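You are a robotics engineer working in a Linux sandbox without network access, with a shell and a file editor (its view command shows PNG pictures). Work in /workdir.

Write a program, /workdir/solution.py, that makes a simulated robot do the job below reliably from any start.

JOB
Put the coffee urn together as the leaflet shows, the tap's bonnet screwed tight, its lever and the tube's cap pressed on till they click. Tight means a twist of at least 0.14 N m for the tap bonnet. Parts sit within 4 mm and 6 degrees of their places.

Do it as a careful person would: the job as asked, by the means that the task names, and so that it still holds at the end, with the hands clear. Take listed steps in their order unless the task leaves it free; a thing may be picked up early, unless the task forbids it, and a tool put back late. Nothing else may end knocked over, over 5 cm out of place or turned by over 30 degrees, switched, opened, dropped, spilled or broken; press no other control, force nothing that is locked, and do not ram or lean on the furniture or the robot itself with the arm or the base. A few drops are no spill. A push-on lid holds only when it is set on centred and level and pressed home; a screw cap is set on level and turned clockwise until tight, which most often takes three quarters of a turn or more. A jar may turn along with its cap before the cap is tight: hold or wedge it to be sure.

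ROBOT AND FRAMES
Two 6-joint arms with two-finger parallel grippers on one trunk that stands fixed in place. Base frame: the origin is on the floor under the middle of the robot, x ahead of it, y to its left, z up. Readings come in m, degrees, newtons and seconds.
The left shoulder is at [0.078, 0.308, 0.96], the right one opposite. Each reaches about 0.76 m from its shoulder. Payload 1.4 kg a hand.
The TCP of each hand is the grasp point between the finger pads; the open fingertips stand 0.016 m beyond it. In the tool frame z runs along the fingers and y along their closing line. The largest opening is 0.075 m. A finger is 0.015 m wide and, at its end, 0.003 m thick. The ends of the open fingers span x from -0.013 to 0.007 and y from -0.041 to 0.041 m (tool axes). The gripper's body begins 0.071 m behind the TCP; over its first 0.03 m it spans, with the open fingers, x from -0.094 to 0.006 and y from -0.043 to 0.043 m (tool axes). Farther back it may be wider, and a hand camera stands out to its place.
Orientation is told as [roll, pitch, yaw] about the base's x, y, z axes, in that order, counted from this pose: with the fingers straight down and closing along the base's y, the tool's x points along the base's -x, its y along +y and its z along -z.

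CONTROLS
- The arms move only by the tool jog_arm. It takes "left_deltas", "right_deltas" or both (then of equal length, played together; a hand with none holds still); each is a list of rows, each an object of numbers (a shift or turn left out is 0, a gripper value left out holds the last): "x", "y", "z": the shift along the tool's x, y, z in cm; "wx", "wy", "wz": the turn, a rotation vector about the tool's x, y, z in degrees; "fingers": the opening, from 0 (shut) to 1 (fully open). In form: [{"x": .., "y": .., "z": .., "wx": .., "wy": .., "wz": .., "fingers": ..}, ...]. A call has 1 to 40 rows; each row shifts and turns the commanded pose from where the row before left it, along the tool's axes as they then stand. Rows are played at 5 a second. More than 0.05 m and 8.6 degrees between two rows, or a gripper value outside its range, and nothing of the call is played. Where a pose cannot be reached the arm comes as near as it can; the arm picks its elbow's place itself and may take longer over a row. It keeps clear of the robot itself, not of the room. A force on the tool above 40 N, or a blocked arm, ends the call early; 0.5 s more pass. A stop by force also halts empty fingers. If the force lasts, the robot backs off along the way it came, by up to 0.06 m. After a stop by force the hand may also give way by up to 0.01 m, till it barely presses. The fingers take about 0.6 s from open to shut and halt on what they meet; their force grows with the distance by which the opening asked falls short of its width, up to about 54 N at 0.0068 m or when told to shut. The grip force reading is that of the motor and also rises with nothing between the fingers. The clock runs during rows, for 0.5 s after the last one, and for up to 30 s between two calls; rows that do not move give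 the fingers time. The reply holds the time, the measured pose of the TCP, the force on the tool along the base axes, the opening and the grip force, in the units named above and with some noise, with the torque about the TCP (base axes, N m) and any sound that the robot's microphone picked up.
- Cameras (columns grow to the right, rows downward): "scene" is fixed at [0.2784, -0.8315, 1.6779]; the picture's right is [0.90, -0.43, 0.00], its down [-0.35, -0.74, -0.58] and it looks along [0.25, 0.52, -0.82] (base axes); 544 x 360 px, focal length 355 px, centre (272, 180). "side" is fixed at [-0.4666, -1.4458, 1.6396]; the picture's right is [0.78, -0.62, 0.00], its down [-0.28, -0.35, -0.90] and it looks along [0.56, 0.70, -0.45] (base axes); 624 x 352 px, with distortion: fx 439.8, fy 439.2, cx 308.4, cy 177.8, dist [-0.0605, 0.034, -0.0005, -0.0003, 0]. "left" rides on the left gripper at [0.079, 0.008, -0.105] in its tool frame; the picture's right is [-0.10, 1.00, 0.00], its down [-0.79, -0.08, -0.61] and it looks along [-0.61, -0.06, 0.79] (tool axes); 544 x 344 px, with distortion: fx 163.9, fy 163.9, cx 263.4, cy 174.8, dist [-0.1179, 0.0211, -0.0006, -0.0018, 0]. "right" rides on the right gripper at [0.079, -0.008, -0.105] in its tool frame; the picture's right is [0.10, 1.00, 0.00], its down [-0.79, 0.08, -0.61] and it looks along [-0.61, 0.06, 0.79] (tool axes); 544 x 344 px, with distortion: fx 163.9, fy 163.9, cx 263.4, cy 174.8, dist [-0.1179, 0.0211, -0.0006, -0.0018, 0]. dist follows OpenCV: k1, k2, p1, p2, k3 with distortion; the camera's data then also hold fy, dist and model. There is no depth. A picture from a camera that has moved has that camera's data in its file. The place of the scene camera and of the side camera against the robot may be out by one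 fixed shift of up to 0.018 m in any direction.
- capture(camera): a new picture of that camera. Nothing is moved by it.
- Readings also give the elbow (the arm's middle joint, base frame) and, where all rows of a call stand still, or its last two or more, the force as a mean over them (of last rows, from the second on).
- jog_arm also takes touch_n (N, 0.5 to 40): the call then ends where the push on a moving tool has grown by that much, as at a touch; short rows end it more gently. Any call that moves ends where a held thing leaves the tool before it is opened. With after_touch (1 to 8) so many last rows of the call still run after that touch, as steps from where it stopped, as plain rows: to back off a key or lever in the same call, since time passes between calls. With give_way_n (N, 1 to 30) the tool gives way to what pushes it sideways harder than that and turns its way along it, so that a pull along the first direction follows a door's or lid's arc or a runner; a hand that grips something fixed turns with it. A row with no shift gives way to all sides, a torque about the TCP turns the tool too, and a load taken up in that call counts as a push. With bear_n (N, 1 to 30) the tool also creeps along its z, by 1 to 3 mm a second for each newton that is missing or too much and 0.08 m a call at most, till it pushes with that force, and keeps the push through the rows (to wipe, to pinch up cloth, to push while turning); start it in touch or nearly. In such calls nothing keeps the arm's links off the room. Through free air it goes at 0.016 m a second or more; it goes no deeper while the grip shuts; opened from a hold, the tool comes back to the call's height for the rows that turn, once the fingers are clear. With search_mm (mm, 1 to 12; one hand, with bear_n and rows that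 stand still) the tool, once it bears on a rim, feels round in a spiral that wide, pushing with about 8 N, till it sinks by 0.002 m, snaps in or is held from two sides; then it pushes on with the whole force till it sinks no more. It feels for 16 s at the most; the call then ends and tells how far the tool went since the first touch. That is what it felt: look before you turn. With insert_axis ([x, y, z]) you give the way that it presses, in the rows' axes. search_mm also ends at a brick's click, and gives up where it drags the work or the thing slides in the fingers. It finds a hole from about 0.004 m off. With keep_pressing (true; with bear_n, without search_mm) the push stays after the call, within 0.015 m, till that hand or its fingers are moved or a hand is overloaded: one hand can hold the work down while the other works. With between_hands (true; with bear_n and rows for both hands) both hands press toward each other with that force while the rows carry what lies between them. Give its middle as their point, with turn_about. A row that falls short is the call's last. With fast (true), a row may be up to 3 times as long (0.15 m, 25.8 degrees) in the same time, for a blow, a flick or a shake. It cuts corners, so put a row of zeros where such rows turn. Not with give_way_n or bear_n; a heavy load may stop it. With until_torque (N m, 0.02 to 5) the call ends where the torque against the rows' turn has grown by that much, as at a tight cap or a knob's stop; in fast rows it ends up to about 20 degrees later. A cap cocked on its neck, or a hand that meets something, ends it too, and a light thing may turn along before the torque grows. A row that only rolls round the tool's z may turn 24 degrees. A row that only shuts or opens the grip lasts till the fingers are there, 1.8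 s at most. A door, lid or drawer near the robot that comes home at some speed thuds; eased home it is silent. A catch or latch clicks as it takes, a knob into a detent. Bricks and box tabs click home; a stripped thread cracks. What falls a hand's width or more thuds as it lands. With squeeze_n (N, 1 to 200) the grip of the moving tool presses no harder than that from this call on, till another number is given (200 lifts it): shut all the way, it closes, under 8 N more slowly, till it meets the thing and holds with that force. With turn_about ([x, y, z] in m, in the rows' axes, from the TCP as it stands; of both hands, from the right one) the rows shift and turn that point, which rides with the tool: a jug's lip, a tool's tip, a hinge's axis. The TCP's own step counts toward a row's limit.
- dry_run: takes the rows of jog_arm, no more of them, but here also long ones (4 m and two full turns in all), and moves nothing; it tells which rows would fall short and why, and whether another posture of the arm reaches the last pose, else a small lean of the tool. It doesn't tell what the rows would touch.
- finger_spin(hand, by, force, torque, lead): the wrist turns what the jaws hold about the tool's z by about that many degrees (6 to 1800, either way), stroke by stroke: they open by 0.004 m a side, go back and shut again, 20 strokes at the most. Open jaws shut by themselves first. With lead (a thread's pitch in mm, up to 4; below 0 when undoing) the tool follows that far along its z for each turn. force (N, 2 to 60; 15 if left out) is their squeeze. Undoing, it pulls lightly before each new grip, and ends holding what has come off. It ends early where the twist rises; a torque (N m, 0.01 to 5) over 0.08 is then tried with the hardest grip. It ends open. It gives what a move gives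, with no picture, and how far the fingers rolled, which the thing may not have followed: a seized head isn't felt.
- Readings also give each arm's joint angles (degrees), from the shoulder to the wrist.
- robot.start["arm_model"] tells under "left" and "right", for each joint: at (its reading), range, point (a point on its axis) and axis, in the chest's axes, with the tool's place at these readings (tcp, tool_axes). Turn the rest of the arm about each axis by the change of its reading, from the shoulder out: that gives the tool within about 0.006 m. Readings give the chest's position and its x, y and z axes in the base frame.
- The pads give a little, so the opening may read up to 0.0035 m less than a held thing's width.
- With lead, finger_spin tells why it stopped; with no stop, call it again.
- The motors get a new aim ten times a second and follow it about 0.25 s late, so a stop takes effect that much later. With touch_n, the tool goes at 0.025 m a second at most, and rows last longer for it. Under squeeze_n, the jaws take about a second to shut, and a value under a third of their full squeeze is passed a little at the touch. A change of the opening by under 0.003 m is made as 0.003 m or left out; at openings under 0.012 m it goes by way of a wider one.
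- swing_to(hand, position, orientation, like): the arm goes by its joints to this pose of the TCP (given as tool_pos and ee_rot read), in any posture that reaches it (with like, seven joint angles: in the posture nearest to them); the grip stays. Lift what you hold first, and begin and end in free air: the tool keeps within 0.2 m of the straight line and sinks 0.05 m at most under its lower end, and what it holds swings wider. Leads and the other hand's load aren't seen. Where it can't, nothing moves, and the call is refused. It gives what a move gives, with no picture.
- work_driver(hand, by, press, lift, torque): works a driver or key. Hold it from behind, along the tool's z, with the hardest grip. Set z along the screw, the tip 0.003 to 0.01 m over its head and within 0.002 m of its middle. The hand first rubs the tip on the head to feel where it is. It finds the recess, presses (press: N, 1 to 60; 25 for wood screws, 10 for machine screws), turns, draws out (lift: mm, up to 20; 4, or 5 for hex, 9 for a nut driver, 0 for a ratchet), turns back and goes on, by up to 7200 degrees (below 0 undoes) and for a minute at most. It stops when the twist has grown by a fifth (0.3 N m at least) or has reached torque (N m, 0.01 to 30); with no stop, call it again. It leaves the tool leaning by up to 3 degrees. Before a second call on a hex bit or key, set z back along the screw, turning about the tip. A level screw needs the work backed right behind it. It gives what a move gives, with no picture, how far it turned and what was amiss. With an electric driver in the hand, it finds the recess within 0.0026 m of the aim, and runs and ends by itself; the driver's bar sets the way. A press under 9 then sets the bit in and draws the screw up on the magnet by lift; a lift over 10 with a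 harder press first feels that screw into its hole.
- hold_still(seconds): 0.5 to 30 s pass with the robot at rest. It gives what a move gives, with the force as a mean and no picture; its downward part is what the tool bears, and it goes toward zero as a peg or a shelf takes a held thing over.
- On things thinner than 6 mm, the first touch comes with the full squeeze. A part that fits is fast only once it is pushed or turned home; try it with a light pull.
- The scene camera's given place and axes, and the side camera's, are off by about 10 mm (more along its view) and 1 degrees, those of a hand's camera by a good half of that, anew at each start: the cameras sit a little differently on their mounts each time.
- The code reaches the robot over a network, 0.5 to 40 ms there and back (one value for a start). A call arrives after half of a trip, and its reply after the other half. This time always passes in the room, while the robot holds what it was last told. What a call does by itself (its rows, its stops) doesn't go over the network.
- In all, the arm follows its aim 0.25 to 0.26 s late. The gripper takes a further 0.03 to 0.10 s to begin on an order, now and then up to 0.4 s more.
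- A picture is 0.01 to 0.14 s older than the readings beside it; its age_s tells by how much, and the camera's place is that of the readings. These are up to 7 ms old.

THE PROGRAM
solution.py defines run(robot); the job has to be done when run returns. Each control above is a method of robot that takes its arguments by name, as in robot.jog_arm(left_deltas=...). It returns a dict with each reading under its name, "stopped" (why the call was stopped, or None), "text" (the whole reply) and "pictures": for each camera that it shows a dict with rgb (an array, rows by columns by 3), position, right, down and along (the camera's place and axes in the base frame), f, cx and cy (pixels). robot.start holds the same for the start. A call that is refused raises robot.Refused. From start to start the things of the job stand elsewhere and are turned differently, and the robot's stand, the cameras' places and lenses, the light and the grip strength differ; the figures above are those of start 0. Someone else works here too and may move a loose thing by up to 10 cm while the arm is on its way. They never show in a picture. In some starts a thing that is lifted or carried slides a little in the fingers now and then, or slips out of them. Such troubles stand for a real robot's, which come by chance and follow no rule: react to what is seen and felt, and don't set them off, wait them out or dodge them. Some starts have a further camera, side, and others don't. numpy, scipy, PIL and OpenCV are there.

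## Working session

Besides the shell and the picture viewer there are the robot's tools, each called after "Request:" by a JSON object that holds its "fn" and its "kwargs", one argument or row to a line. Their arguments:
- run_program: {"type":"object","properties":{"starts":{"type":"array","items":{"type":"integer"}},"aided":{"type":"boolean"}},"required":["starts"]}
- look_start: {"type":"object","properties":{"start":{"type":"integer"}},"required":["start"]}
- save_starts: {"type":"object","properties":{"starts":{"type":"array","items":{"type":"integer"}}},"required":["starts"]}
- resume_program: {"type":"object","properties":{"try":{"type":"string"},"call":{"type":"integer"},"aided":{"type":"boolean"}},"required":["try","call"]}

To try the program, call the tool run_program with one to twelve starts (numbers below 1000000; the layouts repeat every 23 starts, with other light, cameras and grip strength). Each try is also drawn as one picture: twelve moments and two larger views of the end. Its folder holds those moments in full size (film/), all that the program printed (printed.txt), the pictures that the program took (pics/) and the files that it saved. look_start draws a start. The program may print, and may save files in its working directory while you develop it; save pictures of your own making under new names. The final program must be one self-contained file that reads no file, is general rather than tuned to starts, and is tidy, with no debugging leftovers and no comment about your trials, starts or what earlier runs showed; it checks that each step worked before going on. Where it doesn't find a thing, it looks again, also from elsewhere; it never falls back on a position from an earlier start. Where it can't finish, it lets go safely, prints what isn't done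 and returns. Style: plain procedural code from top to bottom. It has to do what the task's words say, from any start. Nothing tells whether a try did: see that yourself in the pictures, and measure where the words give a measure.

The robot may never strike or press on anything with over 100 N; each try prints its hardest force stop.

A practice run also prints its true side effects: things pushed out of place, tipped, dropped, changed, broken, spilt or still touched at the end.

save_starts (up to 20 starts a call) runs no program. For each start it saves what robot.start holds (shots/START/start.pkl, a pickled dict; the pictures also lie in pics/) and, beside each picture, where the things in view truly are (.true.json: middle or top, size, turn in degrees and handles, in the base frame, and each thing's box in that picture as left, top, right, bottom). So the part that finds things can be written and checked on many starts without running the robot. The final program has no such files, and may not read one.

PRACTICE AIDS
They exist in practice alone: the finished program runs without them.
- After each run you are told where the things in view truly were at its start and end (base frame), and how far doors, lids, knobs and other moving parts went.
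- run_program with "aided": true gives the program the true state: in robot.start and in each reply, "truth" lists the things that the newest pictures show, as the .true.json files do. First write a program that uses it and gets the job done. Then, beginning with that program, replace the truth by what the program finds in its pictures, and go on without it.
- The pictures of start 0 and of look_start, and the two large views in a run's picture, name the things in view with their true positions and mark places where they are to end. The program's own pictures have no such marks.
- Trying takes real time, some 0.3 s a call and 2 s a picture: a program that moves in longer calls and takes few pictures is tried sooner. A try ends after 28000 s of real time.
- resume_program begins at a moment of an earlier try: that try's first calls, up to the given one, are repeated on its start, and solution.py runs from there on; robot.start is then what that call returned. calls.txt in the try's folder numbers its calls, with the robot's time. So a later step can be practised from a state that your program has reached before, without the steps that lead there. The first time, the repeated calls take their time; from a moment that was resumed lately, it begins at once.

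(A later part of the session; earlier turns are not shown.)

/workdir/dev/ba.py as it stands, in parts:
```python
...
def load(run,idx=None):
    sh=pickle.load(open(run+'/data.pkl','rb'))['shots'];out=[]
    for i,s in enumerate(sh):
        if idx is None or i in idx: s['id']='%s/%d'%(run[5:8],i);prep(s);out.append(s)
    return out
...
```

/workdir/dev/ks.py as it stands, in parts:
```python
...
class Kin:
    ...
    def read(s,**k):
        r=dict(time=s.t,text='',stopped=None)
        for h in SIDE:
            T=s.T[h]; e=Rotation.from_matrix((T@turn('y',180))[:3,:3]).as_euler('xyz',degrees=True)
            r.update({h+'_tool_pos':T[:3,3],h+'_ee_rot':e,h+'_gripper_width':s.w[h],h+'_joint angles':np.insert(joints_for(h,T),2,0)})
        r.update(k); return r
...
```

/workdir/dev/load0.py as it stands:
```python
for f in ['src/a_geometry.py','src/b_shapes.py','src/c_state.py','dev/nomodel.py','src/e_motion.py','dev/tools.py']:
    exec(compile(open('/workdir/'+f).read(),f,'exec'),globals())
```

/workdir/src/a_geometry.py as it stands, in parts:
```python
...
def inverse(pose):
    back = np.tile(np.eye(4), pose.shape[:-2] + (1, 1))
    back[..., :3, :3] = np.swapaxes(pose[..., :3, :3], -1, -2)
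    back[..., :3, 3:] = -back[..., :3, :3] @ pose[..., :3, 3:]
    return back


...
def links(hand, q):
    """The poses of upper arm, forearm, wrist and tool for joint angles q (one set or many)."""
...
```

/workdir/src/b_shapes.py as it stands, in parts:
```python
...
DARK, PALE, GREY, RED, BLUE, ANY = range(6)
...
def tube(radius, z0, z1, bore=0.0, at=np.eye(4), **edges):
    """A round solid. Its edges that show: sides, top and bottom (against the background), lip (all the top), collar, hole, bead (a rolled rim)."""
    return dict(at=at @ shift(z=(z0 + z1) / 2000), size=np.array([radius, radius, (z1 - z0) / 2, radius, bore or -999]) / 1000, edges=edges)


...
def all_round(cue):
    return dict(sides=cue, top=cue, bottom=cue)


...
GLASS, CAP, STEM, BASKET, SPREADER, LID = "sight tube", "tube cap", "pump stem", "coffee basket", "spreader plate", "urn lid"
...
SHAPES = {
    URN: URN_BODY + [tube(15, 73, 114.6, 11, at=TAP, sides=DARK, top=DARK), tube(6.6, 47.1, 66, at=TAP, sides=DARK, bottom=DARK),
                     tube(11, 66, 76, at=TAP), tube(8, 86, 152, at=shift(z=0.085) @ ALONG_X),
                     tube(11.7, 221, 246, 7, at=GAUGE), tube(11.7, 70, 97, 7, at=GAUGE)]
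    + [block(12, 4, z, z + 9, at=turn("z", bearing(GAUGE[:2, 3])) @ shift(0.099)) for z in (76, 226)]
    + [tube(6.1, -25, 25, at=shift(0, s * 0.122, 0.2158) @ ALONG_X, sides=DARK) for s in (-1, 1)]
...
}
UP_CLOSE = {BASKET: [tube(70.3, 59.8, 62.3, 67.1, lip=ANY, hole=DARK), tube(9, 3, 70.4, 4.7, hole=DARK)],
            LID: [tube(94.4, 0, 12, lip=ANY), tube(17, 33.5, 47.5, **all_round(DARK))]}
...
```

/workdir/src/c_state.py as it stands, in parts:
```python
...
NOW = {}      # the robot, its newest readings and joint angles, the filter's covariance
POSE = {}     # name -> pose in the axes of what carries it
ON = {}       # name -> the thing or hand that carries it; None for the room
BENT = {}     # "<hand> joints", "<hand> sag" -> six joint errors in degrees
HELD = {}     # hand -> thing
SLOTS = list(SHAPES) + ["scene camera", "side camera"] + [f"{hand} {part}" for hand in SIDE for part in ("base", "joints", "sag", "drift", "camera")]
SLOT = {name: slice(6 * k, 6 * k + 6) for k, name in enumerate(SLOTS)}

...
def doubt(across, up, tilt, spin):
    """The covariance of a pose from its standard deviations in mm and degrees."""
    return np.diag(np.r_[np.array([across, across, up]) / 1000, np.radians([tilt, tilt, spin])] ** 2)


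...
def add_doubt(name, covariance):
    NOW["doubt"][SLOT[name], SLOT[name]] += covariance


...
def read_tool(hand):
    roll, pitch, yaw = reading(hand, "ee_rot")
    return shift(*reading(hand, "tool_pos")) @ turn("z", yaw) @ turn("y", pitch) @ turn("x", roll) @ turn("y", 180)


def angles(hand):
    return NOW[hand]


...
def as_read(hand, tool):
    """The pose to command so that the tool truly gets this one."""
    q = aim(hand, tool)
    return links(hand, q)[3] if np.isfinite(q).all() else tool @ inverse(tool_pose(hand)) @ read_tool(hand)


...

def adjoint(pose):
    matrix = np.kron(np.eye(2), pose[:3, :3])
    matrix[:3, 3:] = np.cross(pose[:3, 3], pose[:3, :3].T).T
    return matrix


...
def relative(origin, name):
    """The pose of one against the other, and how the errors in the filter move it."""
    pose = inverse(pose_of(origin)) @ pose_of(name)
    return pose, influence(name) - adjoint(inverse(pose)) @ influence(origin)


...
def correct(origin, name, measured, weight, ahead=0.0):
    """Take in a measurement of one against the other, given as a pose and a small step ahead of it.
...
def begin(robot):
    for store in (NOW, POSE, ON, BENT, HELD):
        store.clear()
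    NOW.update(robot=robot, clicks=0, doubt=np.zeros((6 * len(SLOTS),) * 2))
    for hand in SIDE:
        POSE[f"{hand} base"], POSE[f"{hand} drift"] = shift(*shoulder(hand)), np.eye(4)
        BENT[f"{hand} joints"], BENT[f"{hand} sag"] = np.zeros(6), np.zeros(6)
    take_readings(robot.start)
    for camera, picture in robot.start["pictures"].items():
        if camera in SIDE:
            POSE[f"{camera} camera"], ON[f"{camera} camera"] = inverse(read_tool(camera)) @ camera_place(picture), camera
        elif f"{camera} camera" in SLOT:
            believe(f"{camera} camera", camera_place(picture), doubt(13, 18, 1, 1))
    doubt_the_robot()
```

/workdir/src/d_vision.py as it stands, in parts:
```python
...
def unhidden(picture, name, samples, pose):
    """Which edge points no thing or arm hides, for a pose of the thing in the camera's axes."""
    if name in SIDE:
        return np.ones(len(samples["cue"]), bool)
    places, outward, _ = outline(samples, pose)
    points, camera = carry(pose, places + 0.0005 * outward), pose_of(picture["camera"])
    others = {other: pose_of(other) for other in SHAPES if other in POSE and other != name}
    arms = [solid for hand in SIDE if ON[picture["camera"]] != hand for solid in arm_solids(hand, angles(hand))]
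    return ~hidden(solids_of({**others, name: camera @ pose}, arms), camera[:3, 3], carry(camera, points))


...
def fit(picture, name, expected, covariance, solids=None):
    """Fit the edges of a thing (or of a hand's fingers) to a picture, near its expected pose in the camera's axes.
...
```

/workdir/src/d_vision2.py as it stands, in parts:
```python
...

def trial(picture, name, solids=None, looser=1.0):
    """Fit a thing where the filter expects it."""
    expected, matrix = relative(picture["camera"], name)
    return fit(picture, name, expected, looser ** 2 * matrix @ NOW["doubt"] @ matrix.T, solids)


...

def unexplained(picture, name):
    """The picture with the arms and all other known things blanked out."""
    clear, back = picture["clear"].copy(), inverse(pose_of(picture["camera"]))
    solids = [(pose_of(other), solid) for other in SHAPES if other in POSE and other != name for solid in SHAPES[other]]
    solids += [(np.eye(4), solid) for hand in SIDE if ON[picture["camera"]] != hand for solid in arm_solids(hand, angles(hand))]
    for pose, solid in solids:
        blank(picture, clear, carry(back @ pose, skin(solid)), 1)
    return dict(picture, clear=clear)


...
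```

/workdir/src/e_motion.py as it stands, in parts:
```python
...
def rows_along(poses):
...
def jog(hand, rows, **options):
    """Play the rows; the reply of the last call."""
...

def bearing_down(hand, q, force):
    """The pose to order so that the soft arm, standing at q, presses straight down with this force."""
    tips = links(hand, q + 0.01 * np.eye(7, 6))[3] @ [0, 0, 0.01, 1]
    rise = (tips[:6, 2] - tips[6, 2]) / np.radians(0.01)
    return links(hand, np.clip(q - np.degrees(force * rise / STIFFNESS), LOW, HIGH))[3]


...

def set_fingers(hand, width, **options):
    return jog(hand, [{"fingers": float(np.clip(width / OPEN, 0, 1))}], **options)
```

```bash
cd /workdir && cp -r src /tmp/src_028 && python3 - <<'EOF'
import re
def sub(f,a,b,n=1):
    s=open(f).read(); assert s.count(a)>=1,(f,a[:60]); open(f,'w').write(s.replace(a,b) if n==0 else s.replace(a,b,n))
def cut(f,start,end,new):
    s=open(f).read(); i=s.index(start); j=s.index(end,i) if end else len(s); open(f,'w').write(s[:i]+new+s[j:])

# shapes
sub('src/b_shapes.py','''"""A round solid. Its edges that show: sides, top and bottom (against the background), lip (all the top), collar, hole, bead (a rolled rim)."""''',
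'''"""A round solid. Its edges that show: sides, top and bottom (against the background), lip (all the top),
    collar (the near half of the top), hole, bead (a rolled rim), band (a painted ring)."""''')
sub('src/b_shapes.py','''UP_CLOSE = {BASKET:''','''UP_CLOSE = {GLASS: [tube(6, 0, 175, **all_round(BLUE))] + [tube(6, z - 1, z + 1, band=RED) for z in np.linspace(44, 131.8, 5)],
            BASKET:''')

# state
sub('src/c_state.py','''HELD = {}     # hand -> thing
''','''HELD = {}     # hand -> thing
ASTRAY = set()  # the things that are not where POSE has them
''')
sub('src/c_state.py','''def adjoint(pose):''','''def sure(name):
    return name is None or name in SIDE or name in POSE and name not in ASTRAY and sure(ON[name])


def adjoint(pose):''')
sub('src/c_state.py','(NOW, POSE, ON, BENT, HELD)','(NOW, POSE, ON, BENT, HELD, ASTRAY)')
sub('src/d_vision.py','for other in SHAPES if other in POSE and other != name}','for other in SHAPES if sure(other) and other != name}')
sub('src/d_vision2.py','for other in SHAPES if other in POSE and other != name for','for other in SHAPES if sure(other) and other != name for')
cut('src/d_vision2.py','def trial(','def unexplained','''def trial(picture, name, solids=None, move=0.0):
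    """Fit a thing where the filter expects it; it may also have made a move of this covariance."""
    expected, matrix = relative(picture["camera"], name)
    return fit(picture, name, expected, matrix @ NOW["doubt"] @ matrix.T + move, solids)


def observe(picture, name, solids=None, moves=()):
    """Correct the filter by a thing in a picture. True if it was seen, False if it should show but doesn't, else None.
    The thing is taken to have made one of the moves where that fits the picture much better."""
    def merit(fitted):
        return fitted["share"] - 0.012 * fitted["surprise"]

    found, made = trial(picture, name, solids), 0.0
    if found is None:
        return None
    for move in moves:
        other = trial(picture, name, solids, move) if merit(found) < 0.85 else None
        if other and other["count"] > 0.7 * found["count"] and merit(other) > max(0.58, merit(found) + 0.08):
            found, made = other, move
    if found["share"] < 0.55 or found["surprise"] > 25:
        return False
    add_doubt(name, made)
    weight = np.linalg.solve(found["weight"] @ doubt(0.2, 0.2, 0.1, 0.1) + np.eye(6), found["weight"])
    correct(picture["camera"], name, found["pose"], weight, found["ahead"])
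    return True


''')

# motion
cut('src/e_motion.py','def bearing_down(','def set_fingers','''def pushing(hand, q, force):
    """The pose to order so that the soft arm, standing at q, pushes with this force (base axes)."""
    tips = links(hand, q + 0.01 * np.eye(7, 6))[3][:, :3] @ [0, 0, 0.01, 1]
    torques = (tips[:6] - tips[6]) @ force / np.radians(0.01)
    return links(hand, np.clip(q + np.degrees(torques / STIFFNESS), LOW, HIGH))[3]


def tow(hand, tools, lift):
    """Take the tool through these poses against a steady load, lifting with this force. Make up for how far it trails,
    and ease off at the end."""
    ordered = pushing(hand, angles(hand), lift * UP)
    if jog(hand, rows_along([read_tool(hand), ordered]) + [{}])["stopped"]:
        return
    for part in np.array_split(tools, 3) + [tools[-1:]]:
        poses = [read_tool(hand)] + [as_read(hand, tool) for tool in part]
        ordered = ordered @ inverse(poses[0]) @ poses[-1]
        if jog(hand, rows_along(poses) + [{}])["stopped"]:
            return
    jog(hand, rows_along([ordered, read_tool(hand)]) + [{}])


''')
EOF
grep -c '!urn' runs/028_start8/notes.txt runs/028_start11/notes.txt; grep ' look ' runs/028_start8/notes.txt | grep -o '!\?urn [0-9.]*/[0-9]*/[0-9]*' | sed 's/urn //' | tr '\n' ' '; echo; grep ' look ' runs/028_start11/notes.txt | grep -o '!\?urn [0-9.]*/[0-9]*/[0-9]*' | sed 's/urn //'| tr '\n' ' '; echo; python3 - <<'EOF'
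import pickle,numpy as np
L=pickle.load(open('/workdir/dev/layouts.pkl','rb'))
print(' | '.join('%d: %.2f %.2f %.0f'%(s,L[s]['coffee urn'][0,3],L[s]['coffee urn'][1,3],np.degrees(np.arctan2(L[s]['coffee urn'][1,0],L[s]['coffee urn'][0,0]))%360) for s in range(23)))
EOF
```

```text
runs/028_start8/notes.txt:6
runs/028_start11/notes.txt:5
0.78/243/2 0.65/265/4 0.73/236/2 0.76/271/1 0.79/274/0 0.77/276/0 0.76/135/2 0.89/124/2 0.88/117/1 0.82/147/1 0.79/142/3 0.85/144/2 0.86/188/2 0.79/272/1 0.80/273/0 0.93/72/1 0.83/58/1 0.75/24/0 0.82/157/1 0.84/161/2 0.82/185/6 0.80/168/3 0.80/272/1 0.79/275/0 0.75/174/1 0.79/141/1 0.80/271/0 0.77/275/0 0.81/195/3 0.75/154/2 0.76/137/3 0.81/148/2 0.80/149/0 0.80/148/1 0.78/119/7 0.79/208/2 0.82/261/0 0.88/156/5 0.80/158/1 0.74/168/4 0.67/86/8 0.74/82/1 0.65/83/2 0.79/91/1 0.78/235/0 0.80/261/0 0.73/93/2 0.75/75/1 0.90/68/2 0.84/68/2 0.85/71/2 0.86/77/1 0.57/253/5 0.81/227/0 0.80/257/1 0.88/123/0 0.74/121/2 0.70/132/2 0.69/209/2 0.68/189/1 !0.48/193/3 0.62/204/1 0.80/204/0 0.78/258/0 0.65/280/1 0.61/230/2 0.65/261/2 0.65/153/1 0.67/183/2 0.62/180/1 !0.41/146/0 0.76/193/0 0.79/255/1 0.58/79/1 0.56/59/10 0.56/55/3 !0.51/53/3 0.56/77/1 0.71/82/6 !0.45/130/3 0.76/197/0 0.79/257/1 0.75/93/2 0.67/48/3 0.68/41/1 0.67/150/13 0.63/149/1 !0.54/142/1 0.59/141/5 0.58/153/8 !0.50/141/0 0.55/140/1 0.63/154/2 0.81/195/1 0.79/255/0 0.78/49/2 0.83/54/1 0.88/60/1 0.85/61/5 
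0.90/165/3 0.73/128/1 0.74/148/1 0.82/116/4 0.79/102/1 0.83/204/1 0.87/177/2 !0.53/199/25 0.56/193/24 !0.31/230/3 0.89/213/1 0.84/233/1 0.84/211/15 0.83/197/2 0.86/233/2 0.84/183/5 0.73/203/0 0.80/178/1 0.85/225/1 0.75/265/2 0.80/249/3 0.74/212/1 0.73/200/1 0.75/185/1 0.80/183/3 0.82/184/1 0.86/201/2 0.81/250/0 0.76/263/2 0.85/177/2 0.82/163/0 0.78/136/0 0.85/199/1 0.86/192/3 0.88/186/2 0.89/196/0 0.81/250/0 0.77/261/0 0.72/117/2 0.64/47/3 0.66/50/1 0.81/195/1 0.78/199/1 0.83/206/5 0.85/137/3 0.84/195/0 0.77/230/1 0.76/188/0 0.64/157/1 0.74/117/1 0.76/192/3 0.77/202/2 0.73/205/1 0.75/230/6 0.83/242/0 0.76/231/0 0.63/108/2 0.83/86/2 0.91/56/4 0.71/140/1 0.79/155/1 0.77/155/3 !0.53/227/1 0.79/242/0 0.79/259/1 !0.41/34/1 0.81/237/1 0.71/236/2 0.77/236/1 0.84/244/3 0.81/240/0 0.75/247/0 0.60/263/1 0.70/193/1 0.79/241/0 0.77/257/1 0.69/264/1 0.70/204/1 0.69/228/1 0.75/153/2 0.77/155/1 0.77/154/2 0.57/74/2 0.79/225/0 0.77/259/1 0.66/93/2 0.78/105/10 0.78/107/5 0.64/73/2 0.78/226/0 0.81/258/0 0.73/193/2 0.74/183/2 0.72/175/0 0.71/125/2 0.77/226/0 0.77/249/0 0.85/78/4 0.75/102/2 0.75/112/4 !0.44/81/1 
0: 0.72 -0.12 181 | 1: 0.68 -0.00 83 | 2: 0.67 0.12 186 | 3: 0.68 -0.01 174 | 4: 0.60 0.14 6 | 5: 0.66 0.10 88 | 6: 0.71 -0.08 104 | 7: 0.65 0.01 183 | 8: 0.63 0.08 93 | 9: 0.65 0.03 255 | 10: 0.70 -0.10 176 | 11: 0.71 -0.12 179 | 12: 0.74 0.16 222 | 13: 0.54 0.51 55 | 14: 0.74 0.16 280 | 15: 0.66 -0.04 2 | 16: 0.67 -0.06 182 | 17: 0.65 -0.06 342 | 18: 0.64 0.05 173 | 19: 0.77 -0.04 94 | 20: 0.69 -0.01 268 | 21: 0.62 -0.10 187 | 22: 0.65 -0.07 188
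```

```bash
cd /workdir && cat > dev/ed.py <<'EOF'
def sub(f,a,b,n=1):
    f='/workdir/'+f; s=open(f).read(); assert s.count(a)>=1,(f,a[:70]); open(f,'w').write(s.replace(a,b) if n==0 else s.replace(a,b,n))
def cut(f,start,end,new):
    f='/workdir/'+f; s=open(f).read(); i=s.index(start); j=s.index(end,i) if end else len(s); open(f,'w').write(s[:i]+new+s[j:])
EOF
grep -n "def sure\|ASTRAY" src/*.py | head; grep -n "def pushing\|def tow\|def observe\|def trial" src/*.py; grep -n "accept(\|bearing_down" src/*.py dev/tools.py
```

```text
src/c_state.py:13:ASTRAY = set()  # the things that are not where POSE has them
src/c_state.py:138:def sure(name):
src/c_state.py:139:    return name is None or name in SIDE or name in POSE and name not in ASTRAY and sure(ON[name])
src/c_state.py:200:    for store in (NOW, POSE, ON, BENT, HELD, ASTRAY):
src/d_vision2.py:11:def trial(picture, name, solids=None, move=0.0):
src/d_vision2.py:17:def observe(picture, name, solids=None, moves=()):
src/e_motion.py:214:def pushing(hand, q, force):
src/e_motion.py:221:def tow(hand, tools, lift):
src/f_survey.py:135:def observe_held(picture, name):
src/g_handle.py:189:    start, pressing = tool_pose(hand), [read_tool(hand), bearing_down(hand, angles(hand), 12)]
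src/h_put.py:51:        target = bearing_down(hand, start, force)
```

```bash
cd /workdir && for r in 028_start8 028_start11 028_start3; do echo $r; awk '/TAKEN/{printf "\n"; held=1} /lowered/{printf " LOW"} /LET GO/{held=0} / look /{if(held) printf " %s %s", $5, $6}' runs/$r/notes.txt | cut -c1-200; echo; done
```

```text
028_start8

 plunger 0.98/47/0 plunger 0.96/48/0 plunger 0.96/48/0 LOW urn 0.86/188/2
 spring 1.00/12/1 spring 1.00/12/1 spring 1.00/12/0 LOW spring 1.00/12/0
 bonnet 1.00/49/0 bonnet 1.00/49/0 bonnet 0.92/49/0 LOW bonnet 0.59/49/0
 lever 0.65/60/0 lever 0.67/60/0 lever 0.68/60/0 LOW lever 0.83/59/1
 tube 1.00/67/0 tube 1.00/67/0 tube 0.99/67/0 LOW tube 0.95/55/0
 cap 0.97/33/2 cap 0.97/33/0 cap 0.88/33/1 LOW cap 0.88/33/0
 stem 0.81/21/0 urn 0.67/183/2 urn 0.62/180/1 LOW !urn 0.41/146/0
 basket 0.78/81/0 basket 0.88/81/0 basket 0.88/81/0 LOW !urn 0.45/130/3
 plate 0.74/104/1 plate 0.90/104/1 plate 0.92/99/0 LOW plate 0.97/65/1 plate 0.83/104/0 plate 0.93/104/0 plate 0.93/104/0 LOW plate 0.95/57/1
 lid 0.72/110/1 lid 0.74/110/0 lid 0.72/110/0 LOW lid 0.74/110/0

028_start11

 bonnet 1.00/45/0 LOW
 plunger 0.98/42/0 plunger 0.98/42/0 plunger 0.93/42/0 LOW urn 0.86/201/2
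 spring 0.58/12/0 spring 0.67/12/0 spring 0.67/12/0 LOW spring 0.90/10/2
 bonnet 1.00/48/3 bonnet 0.98/48/1 bonnet 1.00/48/0 LOW bonnet 0.77/48/1
 lever 0.89/18/0 lever 0.76/17/0 !lever 0.53/17/0 LOW lever 0.67/18/0
 tube 0.90/71/0 tube 0.87/71/0 tube 0.86/71/0 LOW tube 0.85/59/0
 cap 1.00/35/0 cap 0.97/35/0 cap 1.00/35/0 LOW cap 0.80/35/0
 stem 0.57/21/0 stem 0.64/11/0 urn 0.77/154/2 LOW urn 0.57/74/2
 basket 0.85/79/1 basket 0.89/79/0 basket 0.91/79/0 LOW urn 0.64/73/2
 plate 0.95/104/4 plate 0.97/104/0 plate 0.98/104/0 LOW plate 1.00/67/0
 lid 0.65/78/5 lid 0.68/78/1 lid 0.69/78/0 LOW lid 0.71/78/0

028_start3

 plunger 1.00/47/0 plunger 0.98/47/0 plunger 1.00/47/0 LOW urn 0.81/151/5
 spring 0.75/12/1 spring 0.69/13/0 spring 0.67/12/0 LOW !spring 0.46/13/1
 bonnet 1.00/45/0 bonnet 0.93/46/0 bonnet 0.98/46/0 LOW bonnet 0.76/45/0 bonnet 1.00/45/0 bonnet 0.96/45/0 bonnet 0.98/45/0 LOW bonnet 0.73/44/0
 lever 0.81/21/2 lever 0.86/21/1 lever 0.90/21/0 LOW lever 0.86/21/0
 tube 0.96/73/0 tube 1.00/73/0 tube 1.00/73/0 LOW tube 0.95/64/2 tube 0.98/62/0 tube 0.90/62/0 tube 0.97/62/0 LOW tube 0.70/56/3 tube 0.75/53/1 tube 0.77/53/1 tube 0.87/52/0 LOW !tube 0.00/40/0
 cap 1.00/32/6 cap 0.94/32/1 cap 0.88/32/0 LOW cap 1.00/32/0 cap 1.00/32/0 cap 0.91/32/0 cap 0.97/32/0 LOW cap 0.78/32/0 cap 1.00/32/0 cap 0.97/32/0 cap 1.00/32/0 LOW cap 1.00/32/0 cap 1.00/32/0 cap 0
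```

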